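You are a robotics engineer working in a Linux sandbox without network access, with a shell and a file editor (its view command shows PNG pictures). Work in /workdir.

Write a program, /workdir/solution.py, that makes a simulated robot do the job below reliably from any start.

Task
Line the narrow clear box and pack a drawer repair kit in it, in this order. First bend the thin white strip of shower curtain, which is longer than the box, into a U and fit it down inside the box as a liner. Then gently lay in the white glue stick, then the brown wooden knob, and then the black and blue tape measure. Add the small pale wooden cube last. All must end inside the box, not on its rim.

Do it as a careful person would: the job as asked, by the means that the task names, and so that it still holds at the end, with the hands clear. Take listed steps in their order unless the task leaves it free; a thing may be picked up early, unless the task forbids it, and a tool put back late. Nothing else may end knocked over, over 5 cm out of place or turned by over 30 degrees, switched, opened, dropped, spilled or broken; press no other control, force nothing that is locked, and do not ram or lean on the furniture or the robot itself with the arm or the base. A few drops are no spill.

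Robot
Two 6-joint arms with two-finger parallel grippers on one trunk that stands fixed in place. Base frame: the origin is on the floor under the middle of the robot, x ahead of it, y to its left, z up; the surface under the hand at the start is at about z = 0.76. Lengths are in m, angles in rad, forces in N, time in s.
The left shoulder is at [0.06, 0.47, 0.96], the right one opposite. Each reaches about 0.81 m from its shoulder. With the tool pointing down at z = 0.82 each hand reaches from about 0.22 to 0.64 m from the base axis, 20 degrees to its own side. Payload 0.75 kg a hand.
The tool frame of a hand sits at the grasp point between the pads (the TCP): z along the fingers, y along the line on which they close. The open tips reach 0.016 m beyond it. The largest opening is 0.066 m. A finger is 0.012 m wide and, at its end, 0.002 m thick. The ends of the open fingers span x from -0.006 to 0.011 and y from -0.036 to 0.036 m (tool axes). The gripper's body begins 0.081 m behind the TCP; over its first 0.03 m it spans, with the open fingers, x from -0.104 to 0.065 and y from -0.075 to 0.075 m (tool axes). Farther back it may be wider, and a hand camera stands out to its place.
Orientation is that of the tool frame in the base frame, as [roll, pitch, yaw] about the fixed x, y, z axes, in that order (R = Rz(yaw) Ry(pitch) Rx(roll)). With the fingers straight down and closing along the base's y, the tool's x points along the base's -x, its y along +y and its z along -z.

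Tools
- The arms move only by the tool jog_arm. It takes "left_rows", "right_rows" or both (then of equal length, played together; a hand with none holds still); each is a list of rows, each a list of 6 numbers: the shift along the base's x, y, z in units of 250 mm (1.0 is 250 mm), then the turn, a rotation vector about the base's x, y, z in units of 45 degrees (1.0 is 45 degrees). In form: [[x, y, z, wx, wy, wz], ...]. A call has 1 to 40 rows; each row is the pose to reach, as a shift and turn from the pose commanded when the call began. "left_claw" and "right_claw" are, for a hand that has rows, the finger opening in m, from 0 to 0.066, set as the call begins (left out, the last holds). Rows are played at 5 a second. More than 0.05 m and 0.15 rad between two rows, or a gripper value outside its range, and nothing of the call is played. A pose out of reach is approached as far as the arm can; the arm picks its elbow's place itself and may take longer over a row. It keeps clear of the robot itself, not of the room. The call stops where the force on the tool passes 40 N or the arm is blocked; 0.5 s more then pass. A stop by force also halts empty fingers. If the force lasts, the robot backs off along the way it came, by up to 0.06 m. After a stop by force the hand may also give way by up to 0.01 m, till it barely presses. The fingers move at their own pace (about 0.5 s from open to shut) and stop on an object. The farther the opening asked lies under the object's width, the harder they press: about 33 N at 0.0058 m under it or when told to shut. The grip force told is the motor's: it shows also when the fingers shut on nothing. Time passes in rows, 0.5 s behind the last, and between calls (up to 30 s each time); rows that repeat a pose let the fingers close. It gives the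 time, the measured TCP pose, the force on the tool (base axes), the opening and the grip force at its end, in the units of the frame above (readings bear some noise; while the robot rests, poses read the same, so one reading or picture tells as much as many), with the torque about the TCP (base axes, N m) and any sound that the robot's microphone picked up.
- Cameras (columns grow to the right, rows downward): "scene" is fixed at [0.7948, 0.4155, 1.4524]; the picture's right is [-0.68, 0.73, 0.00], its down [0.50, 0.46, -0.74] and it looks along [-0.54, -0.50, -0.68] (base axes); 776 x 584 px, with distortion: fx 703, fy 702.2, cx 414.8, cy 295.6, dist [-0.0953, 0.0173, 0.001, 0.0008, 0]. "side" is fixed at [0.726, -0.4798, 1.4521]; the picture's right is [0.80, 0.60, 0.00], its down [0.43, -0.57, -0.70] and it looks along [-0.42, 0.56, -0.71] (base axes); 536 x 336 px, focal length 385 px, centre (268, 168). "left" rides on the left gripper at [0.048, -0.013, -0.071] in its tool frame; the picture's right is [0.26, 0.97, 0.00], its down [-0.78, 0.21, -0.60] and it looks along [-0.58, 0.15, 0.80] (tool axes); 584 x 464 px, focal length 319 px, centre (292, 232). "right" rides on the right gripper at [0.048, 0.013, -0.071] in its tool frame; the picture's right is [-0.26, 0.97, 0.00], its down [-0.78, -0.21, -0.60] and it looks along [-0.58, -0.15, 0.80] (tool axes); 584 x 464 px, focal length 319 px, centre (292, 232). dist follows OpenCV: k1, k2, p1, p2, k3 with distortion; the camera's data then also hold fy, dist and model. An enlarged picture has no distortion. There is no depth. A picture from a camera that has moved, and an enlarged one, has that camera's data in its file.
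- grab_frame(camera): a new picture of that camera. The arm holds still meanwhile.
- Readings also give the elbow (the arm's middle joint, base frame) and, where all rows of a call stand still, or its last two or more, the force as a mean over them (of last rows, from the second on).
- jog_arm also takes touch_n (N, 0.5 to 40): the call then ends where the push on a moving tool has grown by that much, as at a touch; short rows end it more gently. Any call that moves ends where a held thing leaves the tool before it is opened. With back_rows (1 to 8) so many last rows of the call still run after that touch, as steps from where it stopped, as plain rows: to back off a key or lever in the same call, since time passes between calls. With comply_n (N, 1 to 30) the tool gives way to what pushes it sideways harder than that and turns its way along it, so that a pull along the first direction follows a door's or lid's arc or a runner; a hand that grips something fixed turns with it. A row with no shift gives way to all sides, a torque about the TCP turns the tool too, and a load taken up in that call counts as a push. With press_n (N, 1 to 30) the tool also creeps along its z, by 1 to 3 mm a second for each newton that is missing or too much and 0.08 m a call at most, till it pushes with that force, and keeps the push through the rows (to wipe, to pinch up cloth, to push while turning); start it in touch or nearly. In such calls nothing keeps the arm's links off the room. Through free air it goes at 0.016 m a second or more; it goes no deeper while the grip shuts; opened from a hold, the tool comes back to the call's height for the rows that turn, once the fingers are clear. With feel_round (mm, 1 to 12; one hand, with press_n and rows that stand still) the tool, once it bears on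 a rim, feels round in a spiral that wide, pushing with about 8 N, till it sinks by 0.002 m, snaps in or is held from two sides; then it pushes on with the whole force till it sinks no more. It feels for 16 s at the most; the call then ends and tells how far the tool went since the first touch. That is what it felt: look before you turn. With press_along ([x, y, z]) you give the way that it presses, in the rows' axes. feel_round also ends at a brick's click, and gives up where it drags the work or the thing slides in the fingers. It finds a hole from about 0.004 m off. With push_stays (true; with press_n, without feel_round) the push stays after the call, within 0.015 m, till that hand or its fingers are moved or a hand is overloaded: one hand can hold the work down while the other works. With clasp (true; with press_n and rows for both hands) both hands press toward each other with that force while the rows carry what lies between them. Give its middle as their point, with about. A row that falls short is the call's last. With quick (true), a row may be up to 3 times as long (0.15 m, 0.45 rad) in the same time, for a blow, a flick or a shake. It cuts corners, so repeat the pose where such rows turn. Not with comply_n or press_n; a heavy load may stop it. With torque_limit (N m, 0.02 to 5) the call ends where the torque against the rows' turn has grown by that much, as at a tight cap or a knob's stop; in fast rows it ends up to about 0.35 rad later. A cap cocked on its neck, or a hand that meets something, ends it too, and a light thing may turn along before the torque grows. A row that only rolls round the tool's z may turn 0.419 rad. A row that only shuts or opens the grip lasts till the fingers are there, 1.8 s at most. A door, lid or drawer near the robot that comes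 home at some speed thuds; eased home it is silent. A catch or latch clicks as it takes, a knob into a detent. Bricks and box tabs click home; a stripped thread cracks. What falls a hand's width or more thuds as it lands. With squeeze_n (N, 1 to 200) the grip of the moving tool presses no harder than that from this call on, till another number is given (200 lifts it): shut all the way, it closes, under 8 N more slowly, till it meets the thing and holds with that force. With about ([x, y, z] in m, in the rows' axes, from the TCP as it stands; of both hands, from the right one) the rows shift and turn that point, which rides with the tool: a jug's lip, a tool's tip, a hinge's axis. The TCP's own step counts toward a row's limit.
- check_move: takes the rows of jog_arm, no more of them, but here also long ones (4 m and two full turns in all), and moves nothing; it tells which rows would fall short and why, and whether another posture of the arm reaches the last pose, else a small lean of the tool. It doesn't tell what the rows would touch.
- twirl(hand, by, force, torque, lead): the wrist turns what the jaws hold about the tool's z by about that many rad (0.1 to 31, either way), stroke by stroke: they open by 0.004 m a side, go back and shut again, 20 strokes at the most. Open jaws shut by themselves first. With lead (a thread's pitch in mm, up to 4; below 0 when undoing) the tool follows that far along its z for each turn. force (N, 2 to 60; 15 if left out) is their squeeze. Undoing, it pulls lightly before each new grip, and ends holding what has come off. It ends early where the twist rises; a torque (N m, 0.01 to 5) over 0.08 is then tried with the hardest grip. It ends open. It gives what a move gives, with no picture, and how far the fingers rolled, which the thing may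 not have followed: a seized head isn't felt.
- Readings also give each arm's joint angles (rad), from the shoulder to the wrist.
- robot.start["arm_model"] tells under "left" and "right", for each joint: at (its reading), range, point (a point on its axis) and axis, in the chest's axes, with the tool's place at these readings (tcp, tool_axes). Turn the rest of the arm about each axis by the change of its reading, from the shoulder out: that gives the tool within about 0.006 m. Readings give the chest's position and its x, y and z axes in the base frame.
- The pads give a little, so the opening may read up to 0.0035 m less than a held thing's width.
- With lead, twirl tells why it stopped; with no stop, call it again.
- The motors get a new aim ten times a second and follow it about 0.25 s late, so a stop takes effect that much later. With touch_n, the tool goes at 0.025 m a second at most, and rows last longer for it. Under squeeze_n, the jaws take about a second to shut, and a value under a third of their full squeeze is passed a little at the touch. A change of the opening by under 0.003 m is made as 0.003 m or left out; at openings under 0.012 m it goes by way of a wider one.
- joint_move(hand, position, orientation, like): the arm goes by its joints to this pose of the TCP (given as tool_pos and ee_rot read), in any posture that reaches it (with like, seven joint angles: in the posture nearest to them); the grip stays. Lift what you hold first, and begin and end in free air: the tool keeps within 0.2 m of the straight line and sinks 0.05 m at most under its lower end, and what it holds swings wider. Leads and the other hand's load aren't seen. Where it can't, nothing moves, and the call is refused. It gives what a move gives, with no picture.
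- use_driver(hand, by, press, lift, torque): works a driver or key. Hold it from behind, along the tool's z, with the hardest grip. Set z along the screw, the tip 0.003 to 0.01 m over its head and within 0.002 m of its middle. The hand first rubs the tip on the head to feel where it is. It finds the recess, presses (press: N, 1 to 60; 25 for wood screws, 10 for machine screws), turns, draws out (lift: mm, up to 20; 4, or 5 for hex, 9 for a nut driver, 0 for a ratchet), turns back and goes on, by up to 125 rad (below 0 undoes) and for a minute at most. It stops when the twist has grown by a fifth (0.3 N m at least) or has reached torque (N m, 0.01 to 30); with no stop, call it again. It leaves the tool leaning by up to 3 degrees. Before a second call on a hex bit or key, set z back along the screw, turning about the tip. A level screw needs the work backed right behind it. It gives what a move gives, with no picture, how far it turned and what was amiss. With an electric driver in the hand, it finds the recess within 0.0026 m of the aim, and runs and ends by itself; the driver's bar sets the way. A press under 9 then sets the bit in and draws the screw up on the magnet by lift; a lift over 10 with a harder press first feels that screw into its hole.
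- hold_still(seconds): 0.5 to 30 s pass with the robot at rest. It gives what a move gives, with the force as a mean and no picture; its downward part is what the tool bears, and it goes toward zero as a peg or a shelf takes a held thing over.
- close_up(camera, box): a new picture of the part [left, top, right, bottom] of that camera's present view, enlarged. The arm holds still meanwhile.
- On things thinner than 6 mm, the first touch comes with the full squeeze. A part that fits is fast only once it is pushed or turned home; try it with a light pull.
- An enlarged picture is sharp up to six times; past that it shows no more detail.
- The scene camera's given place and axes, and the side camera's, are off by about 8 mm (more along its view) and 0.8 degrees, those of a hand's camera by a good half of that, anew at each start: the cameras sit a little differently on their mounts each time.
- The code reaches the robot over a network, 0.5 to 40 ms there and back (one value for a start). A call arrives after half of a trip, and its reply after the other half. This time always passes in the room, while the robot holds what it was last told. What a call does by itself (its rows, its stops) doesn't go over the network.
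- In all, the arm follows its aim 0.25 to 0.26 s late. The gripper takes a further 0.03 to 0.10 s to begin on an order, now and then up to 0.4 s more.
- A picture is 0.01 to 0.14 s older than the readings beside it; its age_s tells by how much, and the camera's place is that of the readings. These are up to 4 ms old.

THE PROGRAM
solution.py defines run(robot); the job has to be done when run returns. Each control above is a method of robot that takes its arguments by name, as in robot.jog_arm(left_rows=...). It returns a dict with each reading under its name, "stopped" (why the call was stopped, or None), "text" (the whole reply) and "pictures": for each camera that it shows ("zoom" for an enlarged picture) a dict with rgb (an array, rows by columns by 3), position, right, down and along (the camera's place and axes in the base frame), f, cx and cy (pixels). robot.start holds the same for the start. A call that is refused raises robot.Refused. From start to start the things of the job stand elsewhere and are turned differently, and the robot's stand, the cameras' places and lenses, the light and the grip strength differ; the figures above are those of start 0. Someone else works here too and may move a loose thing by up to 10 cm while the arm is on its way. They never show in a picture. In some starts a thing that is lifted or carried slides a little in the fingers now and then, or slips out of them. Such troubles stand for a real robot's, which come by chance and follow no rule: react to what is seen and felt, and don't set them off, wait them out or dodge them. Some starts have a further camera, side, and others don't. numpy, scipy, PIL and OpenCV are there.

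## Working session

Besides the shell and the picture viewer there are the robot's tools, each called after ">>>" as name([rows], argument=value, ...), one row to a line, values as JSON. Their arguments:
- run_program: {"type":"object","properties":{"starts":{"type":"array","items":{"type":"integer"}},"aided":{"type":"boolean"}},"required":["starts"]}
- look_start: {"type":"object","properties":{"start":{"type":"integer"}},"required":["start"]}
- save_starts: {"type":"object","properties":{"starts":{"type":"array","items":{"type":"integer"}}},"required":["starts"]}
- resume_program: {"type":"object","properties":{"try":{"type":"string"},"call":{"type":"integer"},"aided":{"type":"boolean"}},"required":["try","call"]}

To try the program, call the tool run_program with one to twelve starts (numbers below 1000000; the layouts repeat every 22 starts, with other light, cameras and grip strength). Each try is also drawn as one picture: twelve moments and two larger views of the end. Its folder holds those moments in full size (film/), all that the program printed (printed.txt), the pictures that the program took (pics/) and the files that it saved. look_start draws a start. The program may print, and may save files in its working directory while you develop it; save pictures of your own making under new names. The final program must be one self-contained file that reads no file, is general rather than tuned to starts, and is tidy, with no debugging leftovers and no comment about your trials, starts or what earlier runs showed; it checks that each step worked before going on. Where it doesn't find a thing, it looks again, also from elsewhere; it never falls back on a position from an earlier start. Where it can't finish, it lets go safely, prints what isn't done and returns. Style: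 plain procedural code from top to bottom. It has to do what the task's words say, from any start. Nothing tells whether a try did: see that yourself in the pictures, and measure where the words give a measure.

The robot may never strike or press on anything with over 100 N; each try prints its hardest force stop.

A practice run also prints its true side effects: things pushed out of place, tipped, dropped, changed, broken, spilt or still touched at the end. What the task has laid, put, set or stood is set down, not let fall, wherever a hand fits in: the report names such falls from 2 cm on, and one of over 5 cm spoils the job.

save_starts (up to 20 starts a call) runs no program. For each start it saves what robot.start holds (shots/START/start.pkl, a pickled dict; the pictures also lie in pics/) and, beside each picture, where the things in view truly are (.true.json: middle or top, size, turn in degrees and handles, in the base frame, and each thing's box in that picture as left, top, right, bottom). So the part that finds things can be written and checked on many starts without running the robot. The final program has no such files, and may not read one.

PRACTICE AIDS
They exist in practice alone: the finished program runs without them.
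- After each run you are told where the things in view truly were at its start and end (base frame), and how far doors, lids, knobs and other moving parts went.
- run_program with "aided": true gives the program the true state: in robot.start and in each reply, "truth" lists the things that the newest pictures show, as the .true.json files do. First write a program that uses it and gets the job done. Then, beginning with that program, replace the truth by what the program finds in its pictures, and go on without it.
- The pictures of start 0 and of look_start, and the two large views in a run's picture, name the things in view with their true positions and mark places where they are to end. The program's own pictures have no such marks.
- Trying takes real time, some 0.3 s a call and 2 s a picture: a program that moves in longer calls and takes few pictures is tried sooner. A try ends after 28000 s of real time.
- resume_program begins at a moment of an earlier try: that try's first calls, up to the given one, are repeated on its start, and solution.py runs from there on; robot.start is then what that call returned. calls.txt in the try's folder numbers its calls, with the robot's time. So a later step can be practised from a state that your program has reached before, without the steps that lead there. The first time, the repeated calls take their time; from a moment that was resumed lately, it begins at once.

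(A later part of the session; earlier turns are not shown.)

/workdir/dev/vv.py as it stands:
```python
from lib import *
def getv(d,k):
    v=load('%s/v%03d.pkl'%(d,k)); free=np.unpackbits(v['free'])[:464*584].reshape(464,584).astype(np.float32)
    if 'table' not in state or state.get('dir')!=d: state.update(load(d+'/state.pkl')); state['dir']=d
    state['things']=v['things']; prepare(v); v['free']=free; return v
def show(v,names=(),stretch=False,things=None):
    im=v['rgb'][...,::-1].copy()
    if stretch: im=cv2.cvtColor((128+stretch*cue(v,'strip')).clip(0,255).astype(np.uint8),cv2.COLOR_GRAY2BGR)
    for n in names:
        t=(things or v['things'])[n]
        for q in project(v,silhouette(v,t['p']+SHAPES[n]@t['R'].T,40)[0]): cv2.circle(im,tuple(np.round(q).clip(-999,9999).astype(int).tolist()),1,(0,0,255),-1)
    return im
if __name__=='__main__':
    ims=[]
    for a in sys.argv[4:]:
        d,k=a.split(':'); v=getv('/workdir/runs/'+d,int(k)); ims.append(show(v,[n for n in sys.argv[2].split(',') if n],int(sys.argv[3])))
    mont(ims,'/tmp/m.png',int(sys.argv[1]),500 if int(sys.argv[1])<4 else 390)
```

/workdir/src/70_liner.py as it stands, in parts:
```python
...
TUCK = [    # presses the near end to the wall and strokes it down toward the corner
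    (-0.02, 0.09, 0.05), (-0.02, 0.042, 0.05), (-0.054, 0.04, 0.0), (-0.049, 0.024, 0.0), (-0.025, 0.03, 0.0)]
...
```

View /tmp/m.png

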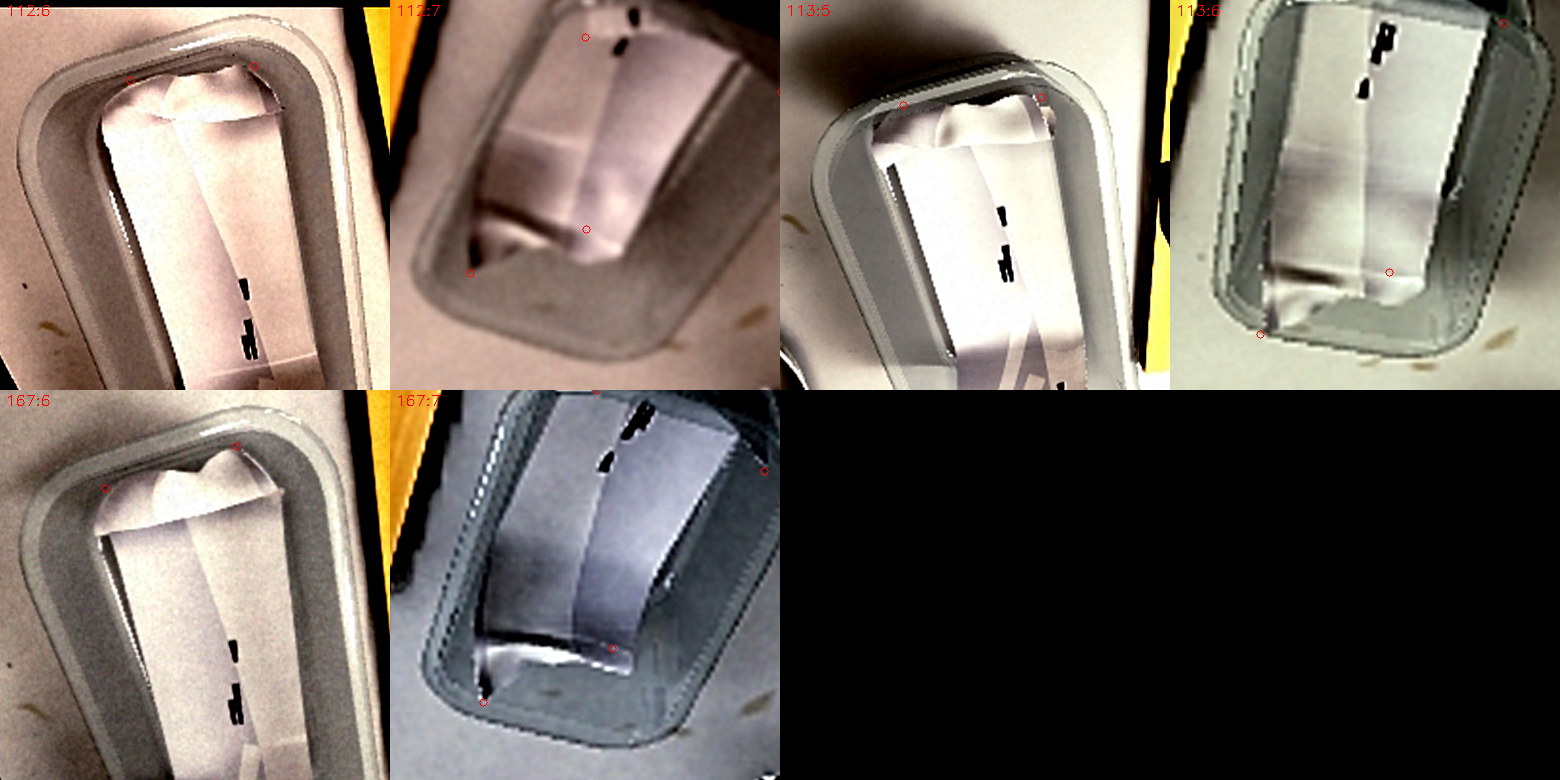

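```bash
cd /workdir && cat src/10_head.py src/70_liner.py && sed -n 150,230p src/80_pack.py
```

```text
"""Line the clear box with the strip of curtain, then pack the glue stick, the knob, the tape measure and the cube.

The hands' cameras first look over the table. Their pictures calibrate the arms and show where the things are: each
thing's outline is fitted to the edges in them. One hand then gathers up an end of the strip, hangs the other end over
the box's far rim and draws it down into a U. The kit follows piece by piece. Each piece and the box are looked at
again just before the hand comes down, and each piece is lowered till something bears it.

A pose is a place p and a matrix R of axes, in the base frame. The arms' softness is made up for joint by joint.
"""
import itertools

import cv2
import numpy as np
from scipy import ndimage, optimize
from scipy.spatial import ConvexHull
from scipy.spatial.transform import Rotation

HANDS = ("right", "left")
SIDE = {"right": -1.0, "left": 1.0}
UP = np.array([0.0, 0.0, 1.0])
DOWN = np.diag([-1.0, 1.0, -1.0])         # fingers straight down, closing along the base's y
OPEN = 0.066
TIP = np.array([0.0032, 0.0, 0.016])      # middle of the fingertips in the tool frame
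JOINTS = [0, 1, 3, 4, 5, 6]               # the readings hold a dummy third joint
FRICTION = np.array([2.5, 8.0, 6.0, 2.0, 3.5, 2.5]) * 1e-3    # rad that a joint trails its command
STRAIN = np.array([0.0, 0.028, 0.0, 0.0, 0.0, 0.0])            # and so much more for each metre of reach

state = {}   # the robot, its last readings, the arms' models and what is known of the table


class Trouble(Exception):
    """A step that could not be done."""


def turn(vector):
    return Rotation.from_rotvec(vector).as_matrix()


def turn_of(matrix):
    return Rotation.from_matrix(matrix).as_rotvec()


def unit(v):
    return v / np.linalg.norm(v, axis=-1, keepdims=True)


def heading(yaw):
    return np.array([np.cos(yaw), np.sin(yaw), 0.0])


def upright(matrix):
    u, _, v = np.linalg.svd(matrix)
    return u @ v



# ---------------------------------------------------------------- the liner

PINCH, MARGIN = 0.026, 0.005    # opening from which the strip is gathered up, and how far from its end
# Ways of the fingertips: their place along the box, their height over the table, and how far the hand tilts back.
DRAPE = [   # hangs the strip's free end past the far rim and draws it back down into a U
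    (0.09, 0.26, 1.05), (0.09, 0.195, 1.05), (0.045, 0.176, 0.87), (0.005, 0.156, 0.7), (-0.022, 0.118, 0.5),
    (-0.04, 0.068, 0.26), (-0.038, 0.044, 0.15), (-0.057, 0.052, 0.05)]
TUCK = [    # presses the near end to the wall and strokes it down toward the corner
    (-0.02, 0.09, 0.05), (-0.02, 0.042, 0.05), (-0.054, 0.04, 0.0), (-0.049, 0.024, 0.0), (-0.025, 0.03, 0.0)]


def at_tips(tips, R):
    return tips - R @ TIP, R


def pinch_pose(name, strip, end, flip, lean):
    """The tool's pose for gathering up one end of the strip, with the corners of the fingertips on the table."""
    along = end * strip["R"][:, 0]
    R = tool_axes(np.arctan2(along[1], along[0]) + flip * np.pi / 2, lean)
    tips = strip["p"] - along * (SHAPES[name][:, 0].max() - MARGIN - PINCH / 2) + 0.005 * abs(np.sin(lean)) * UP
    return at_tips(tips + FLOOR * over_box(tips) * UP, R)


def hang_pose(name, strip, end, flip, lean):
    """The tool's pose when the gathered end is lifted so far that the strip hangs free."""
    p, R = pinch_pose(name, strip, end, flip, lean)
    return p + 0.26 * UP + 0.08 * (name == "strip") * end * strip["R"][:, 0], R


def lengthwise(hand):
    """The direction along the box that leads away from this hand's shoulder."""
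    along = state["things"]["box"]["R"][:, 0]
    return -SIDE[hand] * np.sign(along[1]) * along


def drape_poses(hand, flip, lean, way=DRAPE):
    """The tool's poses along a way of the fingertips over the box and into it, and their cost."""
    box, away = state["things"]["box"], lengthwise(hand)
    R = tool_axes(np.arctan2(away[1], away[0]) + flip * np.pi / 2, lean)
    poses, total = [], 0.0
    for along, height, tilt in way:
        options, costs = [], []
        for more in (0.0, 0.15, 0.3, 0.45, -0.15, -0.3):    # inside the box it tilts about the rim's level
            tips = box["p"] + (along + max(0.0, RIM - height) * np.tan(more)) * away + height * UP
            options.append(at_tips(tips, turn(np.cross(away, UP) * (tilt + more)) @ R))
            costs.append(strain(hand, *options[-1]) + (more / 0.2) ** 2)
        poses.append(options[np.argmin(costs)])
        total += min(costs) / 3
        if total == np.inf:
            break
    return poses, total


def plan_liner(name, missed):
    """The hand, the strip's end, the side of the hand's camera and the lean with which the lining goes best."""
    best, plan, strip, shell = np.inf, None, state["things"][name], hand_points(PINCH)
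    for hand, end, flip, lean in itertools.product(HANDS, (1, -1), (1, -1), (0.35, 0.5, 0.25, -0.35)):
        p, R = pinch_pose(name, strip, end, flip, lean)
        room = clearance(p + shell @ R.T, state["things"])
        cost = ((abs(lean) - 0.35) / 0.05) ** 2 + 3 * (lean < 0)
        cost += (max(0.0, 0.008 - room) / 0.002) ** 2 + strain(hand, p, R)
        cost += 20 * sum(np.linalg.norm(p - each) < 0.025 for each in missed)
        if name == "strip":
            cost += 30 * (p[0] > strip["p"][0])      # the near end lies flat and gathers best
        else:
            cost += 40 * (1 - strip["sides"][1 + end])
        if cost < best and room > 0:
            cost += strain(hand, *hang_pose(name, strip, end, flip, lean)) / 3
            cost += min(drape_poses(hand, flip, 0.4 * lean)[1], 100.0)
            if cost < best:
                best, plan = cost, (hand, end, flip, lean)
    if plan is None:
        raise Trouble("no arm reaches an end of the strip")
    return plan


def pinch_strip(name, hand, end, flip, lean):
    """Gather up the strip's end and lift it till it hangs."""
    things = state["things"]
    stand_by(other(hand), things[name]["p"])
    p, R = pinch_pose(name, things[name], end, flip, lean)
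    travel(hand, p, R, claw=PINCH)
    go(hand, p + 0.04 * UP, R, within=0.003)
    if name == "strip" and not still_there(name, [look(hand), look(other(hand))]):
        raise Trouble("the strip is not where it was")
    p, R = pinch_pose(name, things[name], end, flip, lean)
    go(hand, p + 0.015 * UP, R, within=0.0015, step=0.015)
    go(hand, p - 0.007 * UP, R, step=0.005, pressing=True)
    grip(hand, 0.0, rows=6)
    top = hang_pose(name, things[name], end, flip, lean)[0]
    go(hand, p + 0.18 * (top - p), R, step=0.01)
    if gap(hand) < 0.0008:
        grip(hand, PINCH)
        raise Trouble("the fingers did not get a fold of the strip")
    state["held"] = dict(name=name, hand=hand, width=0.0001, home=things[name], flip=flip, lean=lean)
    go(hand, top, R, step=0.02)


def spread_strip():
    """Draw the held strip out flat on a free part of the table, and let it go."""
    held, things, home = state["held"], state["things"], state["spread"]
    hand, end = held["hand"], np.sign(home["R"][0, 0])
    area = np.mgrid[-0.11:0.111:0.01, -0.05:0.051:0.01, 0.01:0.02].reshape(3, -1).T @ home["R"].T
    for shift, lean in itertools.product(np.arange(0, 0.7, 0.02), (held["lean"], 0.6, -0.35)):
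        place = dict(home, p=home["p"] + [0, shift, 0])
        p, R = pinch_pose("strip", place, end, held["flip"], lean)
        poses = [(p + back * end * home["R"][:, 0] + height * UP, R)
                 for back, height in ((0.18, 0.25), (0.18, 0.2), (0.09, 0.105), (0.0, 0.012))]
        if clearance(place["p"] + area, things) > 0.005 and all(strain(hand, *pose) < np.inf for pose in poses):
            break
    else:
        raise Trouble("there is no room to lay the strip down")
    stand_by(other(hand), place["p"])
    rise(hand, 0.25)
    for pose in poses:
        go(hand, *pose, step=0.015)
    state["held"], things[held["name"]] = None, place
    grip(hand, PINCH)


def trace_strip(view, start, end, across):
    """How far across the line from start to end the strip lies at its start, and how clearly both its edges show."""
    offset, drift, sag = (grid.reshape(-1, 1, 1) for grid in np.meshgrid(
        np.arange(-0.045, 0.046, 0.0015), np.arange(-0.01, 0.011, 0.002), np.arange(-0.008, 0.025, 0.008)))
    t = np.linspace(0, 1, 20)[:, None]
    path = start + offset * across + t * (end - start + (drift - 0.6 * offset) * across - sag * UP)
    image = smooth(cue(view, "strip"), view["free"], 1.0)
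    inside, outside = (np.array([sample_at(image, project(view, path + side * half * across)) for side in (-1, 1)])
                       for half in (0.028, 0.032))
    scores = np.tanh((inside - outside) / STEP["strip"]).mean(axis=2)
    best = scores.sum(axis=0).argmax()
    return offset.flat[best], scores[:, best].min()


def skew_on_rim(hand, flip):
    """How far the held strip lies off the middle of the far rim, toward the hand's camera. None if the box is gone."""
    view, (p, R), away = look(other(hand)), tool_pose(hand), lengthwise(hand)
    across, tips = flip * np.cross(UP, away), p + R @ TIP
    rim = state["things"]["box"]["p"] + 0.077 * away + RIM * UP
    offset, clear = trace_strip(view, rim, rim + 0.6 * (tips - rim), across)
    bend = rim + offset * across
    for place in (tips, bend + 0.03 * away - 0.05 * UP):
        hide(view, np.array([each + side * 0.03 * across for each in (place, bend) for side in (-1, 1)]))
    return (offset, clear) if still_there("box", [view]) else None


def astray(offset, clear, early):
    """Whether the strip has to be laid over the rim anew: early on at any doubt, later only if it is plainly off."""
    return abs(offset) > 0.009 or clear < 0.6 if early else abs(offset) > 0.018 and clear > 0.6


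def drape(hand, flip, lean):
    """Lay the hanging strip over the box's far rim, lean the hand till it lies straight there, and draw it down."""
    twisted = 0
    for _ in range(5):
        poses, cost = drape_poses(hand, flip, lean)
        if cost == np.inf:
            raise Trouble("the box is out of the %s arm's reach" % hand)
        for k, pose in enumerate(poses):
            go(hand, *pose, step=0.009 if k else 0.02, within=None if k in (1, 2, 4) else 0.003)
            if k in (3, 5):
                skew = skew_on_rim(hand, flip)
                if skew is None or astray(*skew, early=k == 3):
                    break
                poses[k + 1:] = drape_poses(hand, flip, lean)[0][k + 1:] or poses[k + 1:]
        else:
            return
        for pose in poses[k - 1::-1]:
            go(hand, *pose, step=0.012)
        if skew is None:
            find_box_again(hand)
            continue
        twisted += int(skew[1] < 0.6) + int(skew[1] < 0.25)
        if twisted > 1:
            break
        leans = np.linspace(lean + np.clip(skew[0] / 0.11, -0.25, 0.25), lean, 4)
        lean = next((each for each in leans if drape_poses(hand, flip, each)[1] < np.inf), lean)
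    raise Trouble("the strip does not lie straight over the box")


def tuck_in(hand, flip):
    """Let go of the strip, and stroke its end, which the pinch has creased, against the box's wall."""
    state["held"], state["things"]["strip"] = None, state["things"]["box"]
    grip(hand, 0.012, rows=4)
    at, axes = tool_pose(hand)
    go(hand, at + 0.04 * UP, axes, step=0.008)
    poses, cost = drape_poses(hand, flip, 0.0, TUCK)
    for pose in poses if cost < np.inf else ():
        go(hand, *pose, step=0.008, within=0.003, claw=0.0)


def check_liner(first):
    """See that the strip runs along the middle of the box's floor; where one hand can't, the other looks."""
    for hand in (first, other(first)):
        stand_by(other(hand), state["things"]["box"]["p"])
        view, away = inspect(hand)[0], lengthwise(hand)
        floor = state["things"]["box"]["p"] + FLOOR * UP
        offset, clear = trace_strip(view, floor + 0.055 * away, floor - 0.015 * away, np.cross(UP, away))
        if abs(offset) < 0.012 and clear > 0.55:
            return
    raise Trouble("the strip does not lie along the box's floor")


def line_box():
    """Lay the strip into the box as a U. Where that fails, it is spread out on the table and taken up anew."""
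    things, name, missed = state["things"], "strip", []
    state["spread"] = things[name]
    for _ in range(8):
        try:
            hand, end, flip, lean = plan_liner(name, missed)
            missed.append(pinch_pose(name, things[name], end, flip, lean)[0])
            pinch_strip(name, hand, end, flip, lean)
            if name == "strip":
                stand_by(other(hand), things["box"]["p"])
                drape(hand, flip, 0.4 * lean)
                tuck_in(hand, flip)
                return check_liner(hand)
        except Trouble as trouble:
            print("Lining the box:", trouble)
        if state["held"]:
            try:
                spread_strip()
            except Trouble as trouble:
                if state["held"]:
                    raise
                print("Laying the strip down:", trouble)
        name = search(name, shapes=STRIPS)
    raise Trouble("the strip could not be laid in")
            plan = plan_move(name, things, state["layout"])
            if in_box(name) and (name != "knob" or plan["cost"] == np.inf):
                return state["packed"].append(name)
            if plan["cost"] == np.inf:
                raise Trouble("no arm can bring the %s into the box" % name)
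            take(name, plan)
            if plan["hold"]["wedge"]:
                stand_up(plan["put"]["flat"])
            else:
                put(name)
                check_packed(name, plan["hand"])
                return state["packed"].append(name)
        except Trouble as trouble:
            print("Packing the %s:" % name, trouble)
        if state["held"]:
            set_down(state["held"]["home"])
        search(name)
    raise Trouble("the %s could not be packed" % name)


# ---------------------------------------------------------------- the job

def look_over_table():
    """Calibrate the arms and find the box, the strip and the kit."""
    views = survey()
    if not calibrate(views):
        views += survey()
        if not calibrate(views):
            raise Trouble("the arms could not be calibrated")
    views = [prepare(view) for view in views]
    for name in ("box", "strip", *TURNS):
        found = find(name, views)
        if found:
            note(name, found)
    for name in ("box", "strip", *TURNS):
        if name not in state["things"]:
            search(name)


def let_go():
    """Put down what is held, if that can be done, then loosen both hands and lift them clear."""
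    held, failures = state["held"], (Trouble, state["robot"].Refused)
    try:
        if held and held["name"] in STRIPS:
            spread_strip()
        elif held:
            set_down(held["home"])
    except failures as trouble:
        print("Putting down the %s:" % held["name"], trouble)
    state["held"] = None
    for hand in HANDS:
        try:
            grip(hand, gap(hand) + 2 * RELEASE)
            rise(hand)
        except failures as trouble:
            print("Taking the %s hand away:" % hand, trouble)


def run(robot):
    state.update(robot=robot, reply=robot.start, things={}, packed=[], tried=[], held=None)
    for hand in HANDS:
        state[hand] = make_arm(robot.start, hand)
    to_do = ["liner", *TURNS]
    try:
        look_over_table()
        line_box()
        to_do.remove("liner")
        state["layout"] = min(itertools.product((1, -1), repeat=2), key=packing_cost)
        for name in TURNS:
            pack(name)
            to_do.remove(name)
        for hand in HANDS:
            stand_by(hand, state["things"]["box"]["p"])
        print("The box is lined and packed.")
    except (Trouble, robot.Refused) as trouble:
        let_go()
        print("Stopped, as %s. Not in the box: %s." % (trouble, ", ".join(to_do) or "nothing"))
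```

```bash
cd /workdir && cat dev/mk.sh && tail -n 30 dev/e29.py && echo ---- && tail -n 25 dev/e28.py && echo ---- && cat dev/t10.py && cd dev && OMP_NUM_THREADS=1 python3 t10.py '055*'
```

```text
#!/bin/bash
cd /workdir; cat src/[0-9]*.py dev/dbg.py "$@" > solution.py; python3 -m py_compile solution.py

TUCK[:] = [(-0.02, 0.09, 0.05), (-0.02, 0.042, 0.05), (-0.054, 0.04, 0.0), (-0.047, 0.018, 0.0), (-0.025, 0.025, 0.0), (-0.025, 0.09, 0.0)]
----
    state.update(robot=robot, reply=robot.start, things={}, packed=[], tried=[], held=None, layout=(-1, 1))
    for hand in HANDS: state[hand] = make_arm(robot.start, hand)
    look_over_table(); things = state["things"]; rng = np.random.default_rng(S)
    state["layout"] = min(itertools.product((1, -1), repeat=2), key=packing_cost)
    pack("knob"); CUR[0] = "tape"
    for _ in range(3):
        try:
            plan = plan_move("tape", things, state["layout"]); take("tape", plan); break
        except Trouble: search("tape")
    held = state["held"]; hand = held["hand"]
    while True:
        c = np.array([rng.uniform(0.3, 0.45), things["box"]["p"][1] + rng.uniform(0.14, 0.3), state["table"]])
        sg = rng.choice([-1, 1]); R = turn(rng.uniform(0, 6.28) * UP) @ turn([0.75 * sg, 0, 0])
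        pose = dict(p=c + 0.016 * UP, R=R); p, Rt = grip_pose(held, pose)
        end = c + 0.07 * unit(R[:, 2] * [1, 1, 0])
        if strain(hand, raised(p, Rt), Rt) < 3 and 0.25 < end[0] < 0.48 and end[1] > things["box"]["p"][1] + 0.1 and (p + hand_points(0.066) @ Rt.T)[:, 2].min() > state["table"] + 0.003 and clearance(p + hand_points(0.066) @ Rt.T, dict(box=things["box"])) > 0.01: break
    try:
        travel(hand, p, Rt); go(hand, p + 0.03 * UP, Rt, within=0.003); go(hand, p, Rt, step=0.01)
        state["held"] = None; things["tape"] = pose; grip(hand, OPEN); go(hand, p - 0.05 * Rt[:, 2], Rt, step=0.01)
    except Trouble as e: log("TROUBLE setup", e)
    state["tried"] = []
    search("tape"); log("OK FALLEN", fallen("tape", things))
    try: pack("tape"); log("OK packed")
    except Trouble as e: log("OK not", e)
_run = main
----
from vv import *
for d in sorted(glob.glob('/workdir/runs/'+sys.argv[1])):
    F=sorted(glob.glob(d+'/v*.pkl')); V=[load(f) for f in F]
    out={}
    for v in V:
        T=v['truth']
        if not T or 'ring box' not in T or 'shower curtain scrap' not in T or v['held'] or (v['cur']=='strip' and v is not [w for w in V if w['cur']=='strip'][-2]): continue
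        t=T['shower curtain scrap']; b=T['ring box']
        c=np.array(t['own_corners']); ya=np.radians(b['yaw']); a=np.array([np.cos(ya),np.sin(ya),0]); a*=np.sign(a[1]); x=np.cross(a,UP)
        L=np.c_[(c-b['centre'])@a,(c-b['centre'])@x,c[:,2]-0.76]*1e3
        L=L[np.lexsort((L[:,1],L[:,0]>0))]
        out[v['cur']]='%d/%d %d/%d far %d'%(L[0,0],L[0,2],L[1,0],L[1,2],L[2:,2].mean())
    print(d.split('start')[1],' | '.join(k[:5]+' '+o for k,o in out.items()))
112 strip -67/50 -69/14 far 63 | stick -68/46 -69/11 far 58 | knob -70/45 -68/8 far 58 | tape -70/44 -68/8 far 55 | cube -70/45 -68/8 far 54
113 strip -73/64 -71/32 far 42 | stick -70/61 -71/31 far 37 | knob -71/60 -71/29 far 37 | tape -71/60 -71/29 far 37 | cube -71/60 -70/29 far 37
137 strip -74/58 -72/57 far 53 | stick -73/53 -71/52 far 46 | knob -73/52 -72/51 far 46 | tape -72/52 -72/51 far 40 | cube -72/52 -72/51 far 40
167 strip -72/58 -69/26 far 51 | stick -73/56 -67/23 far 47 | knob -73/54 -67/23 far 46 | tape -72/54 -68/23 far 42 | cube -72/54 -68/23 far 41
168 strip -69/59 -72/62 far 46 | stick -65/56 -74/61 far 38 | knob -67/54 -72/58 far 39 | tape -65/53 -73/57 far 39 | cube -64/52 -74/57 far 39
170 strip -72/59 -70/57 far 56 | stick -68/56 -69/56 far 47 | knob -71/55 -69/53 far 46 | tape -71/55 -68/53 far 44 | cube -71/55 -68/53 far 44
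172 strip -65/56 -70/54 far 53 | stick -65/52 -70/52 far 46 | knob -68/53 -67/51 far 46 | tape -67/52 -67/51 far 45 | cube -67/52 -67/51 far 45
174 strip -72/57 -65/50 far 56 | stick -66/53 -67/49 far 48 | knob -69/52 -66/49 far 48 | tape -69/52 -65/48 far 45 | cube -71/51 -62/45 far 45
175 strip -66/49 -72/52 far 59 | stick -70/47 -68/49 far 54 | knob -71/47 -67/49 far 55 | tape -71/47 -67/49 far 52 | cube -71/47 -67/49 far 52
78 strip -66/52 -72/48 far 61 | stick -72/48 -64/41 far 55 | knob -71/48 -64/41 far 55 | tape -71/47 -63/42 far 47 | cube -71/47 -63/41 far 47
```

```bash
cd /workdir && cat dev/dbg.py; grep -l "line_box" dev/e*.py
```

```text
import pickle, time, os, traceback
np.set_printoptions(suppress=True, linewidth=200, precision=4)
LOG = open("log.txt", "w")
TRUE = dict(box="ring box", strip="shower curtain scrap", stick="glue stick", knob="old wooden knob", tape="tape measure", cube="wooden block")
def log(*a):
    print(*a, file=LOG); LOG.flush()
def print(*a, _p=print, **k):
    if "file" in k: return _p(*a, **k)
    log("TROUBLE" if "packed." not in str(a[0]) else "OK", *a)
def dump(name, o):
    pickle.dump(o, open(name, "wb"))
def snap():
    return {k: v for k, v in state.items() if k not in ("robot", "reply")}
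class Spy:
    def __init__(s, r): s.r, s.n, s.start, s.truth = r, 0, r.start, None
    def __getattr__(s, k):
        if k == "Refused": return s.r.Refused
        def f(**a):
            s.n += 1; r = getattr(s.r, k)(**a)
            if "truth" in r and k == "grab_frame": s.truth = {t["name"]: t for t in r["truth"] if "centre" in t}
            if r.get("stopped"): log("STOP call", s.n, r["stopped"], "|", " ".join(l for l in r["text"].split("\n") if not l.startswith(("left_", "right_", "chest", "time_s"))))
            elif "sound" in r["text"] or "microphone" in r["text"] or "heard" in r["text"]: log("SOUND call", s.n, " ".join(l for l in r["text"].split("\n") if not l.startswith(("left_", "right_", "chest", "time_s"))))
            return r
        return f
def wrap(name, show):
    g = globals()[name]
    def f(*a, **k):
        r = g(*a, **k); show(r, *a, **k); return r
    globals()[name] = f
def yaw_of(R): return np.degrees(np.arctan2(R[1, 0], R[0, 0]))
def _move(s, hand, p, R, *a, **k):
    if "table" not in state: return
    at, ax = tool_pose(hand)
    log("  move", hand[0], (p + R @ TIP - state["table"] * UP).round(3), "err", ((at - p) * 1e3).round(1), "%.1f" % np.degrees(np.linalg.norm(turn_of(ax @ R.T))), "F", np.round(state["reply"][hand + "_contact_force"]), "gap", gap(hand), "#%d" % state["robot"].n, s or "")
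wrap("move", _move)
wrap("grip", lambda r, hand, o, **k: log("  grip", hand[0], "%.4f" % o, "gap", gap(hand), "#%d" % state["robot"].n))
COUNT = [0]; CUR = [None]
def _look(v, hand):
    COUNT[0] += 1; v["id"] = COUNT[0]; T = state["robot"].truth
    dump("v%03d.pkl" % COUNT[0], dict({k: x for k, x in v.items() if k not in ("colour", "free", "glare")}, free=np.packbits(v["free"] > 0), truth=T, things={k: dict(x) for k, x in state["things"].items()}, held=state["held"] and dict(state["held"]), cur=CUR[0], tools={h: tool_pose(h) + (gap(h),) for h in HANDS}, call=state["robot"].n))
    o = ""
    if T:
        for n in ["box", state["held"] and state["held"]["name"], CUR[0]][:2 if state["held"] else 3]:
            t = T.get(TRUE.get(n))
            if t and n != "strip": o += " %s %s y%s t%s" % (n, t["centre"], t["yaw"], t["tilt"])
            elif t: o += " strip %s top %s" % (t["centre"], t["top_z"])
    log("  look", COUNT[0], hand[0], o)
wrap("look", _look)
_fit = fit
def fit(name, views, p, R, *a, **k):
    f = _fit(name, views, p, R, *a, **k)
    if not QUIET[0]: log("  fit", name, [v.get("id") for v in views][:6], f["p"].round(4), "y%.1f" % yaw_of(f["R"]), "moved", ((f["p"] - p) * 1e3).round(1), "clear %.2f seen %.2f" % (f["clear"], f["seen"]))
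    return f
QUIET = [False]
_find = find
def find(name, views, *a):
    QUIET[0] = True; f = _find(name, views, *a); QUIET[0] = False
    log("find", name, len(views), f and (f["p"].round(4), round(yaw_of(f["R"]), 1), round(f["clear"], 2), round(f["seen"], 1)))
    return f
def announce(name, before=lambda *a: ""):
    g = globals()[name]
    def f(*a, **k):
        if name not in ("skew_on_rim", "trace_strip"): log(name.upper(), before(*a), "#%d" % state["robot"].n)
        r = g(*a, **k)
        if isinstance(r, (bool, np.bool_, tuple, str)): log(name.upper(), "->", r)
        return r
    globals()[name] = f
for _n in ("spread_strip", "set_down", "stand_up", "plan_liner", "pinch_strip", "skew_on_rim", "trace_strip", "find_box_again", "inspect"): announce(_n)
announce("drape", lambda *a: a); announce("search", lambda n, *a: n); announce("put", lambda *a: a[:3]); announce("lower", lambda g: "room %.4f" % g.get("room", 1))
announce("take", lambda n, p: (n, p["hand"], "lean %.2f" % np.arccos(-p["hold"]["R"][2, 2]), "cost %.1f room %.4f %.4f" % (p["cost"], p["take"]["room"], p["put"]["room"]), state["layout"]))
def _pack(n):
    dump("state_%s.pkl" % n, snap()); CUR[0] = n; return n
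announce("pack", _pack); announce("line_box", lambda: _pack("strip"))
_ch = check_hold
def check_hold(views):
    h = state["held"]; p0, R0 = h["p"].copy(), h["R"].copy(); _ch(views)
    if np.abs(h["p"] - p0).max() > 0: log("SLID", h["name"], ((p0 - h["p"]) * 1e3).round(1), np.degrees(turn_of(h["R"] @ R0.T)).round(0))
def _cal(ok, views): dump("survey.pkl", (None, views)); dump("state.pkl", snap())
wrap("calibrate", _cal)
_run = run
def run(robot):
    try: _run(Spy(robot))
    except Exception: log(traceback.format_exc()); raise
    log("END", state["reply"]["time_s"])
dev/e20.py
dev/e21.py
dev/e22.py
dev/e23.py
```

```bash
cd /workdir && cat > dev/e30.py <<'EOF'

TUCK[:] = [(-0.02, 0.09, 0.05), (-0.02, 0.042, 0.05), (-0.053, 0.038, 0.0), (-0.051, 0.032, 0.0), (-0.025, 0.034, 0.0)]
EOF
dev/mk.sh dev/e30.py
```

```text
(no output)
```

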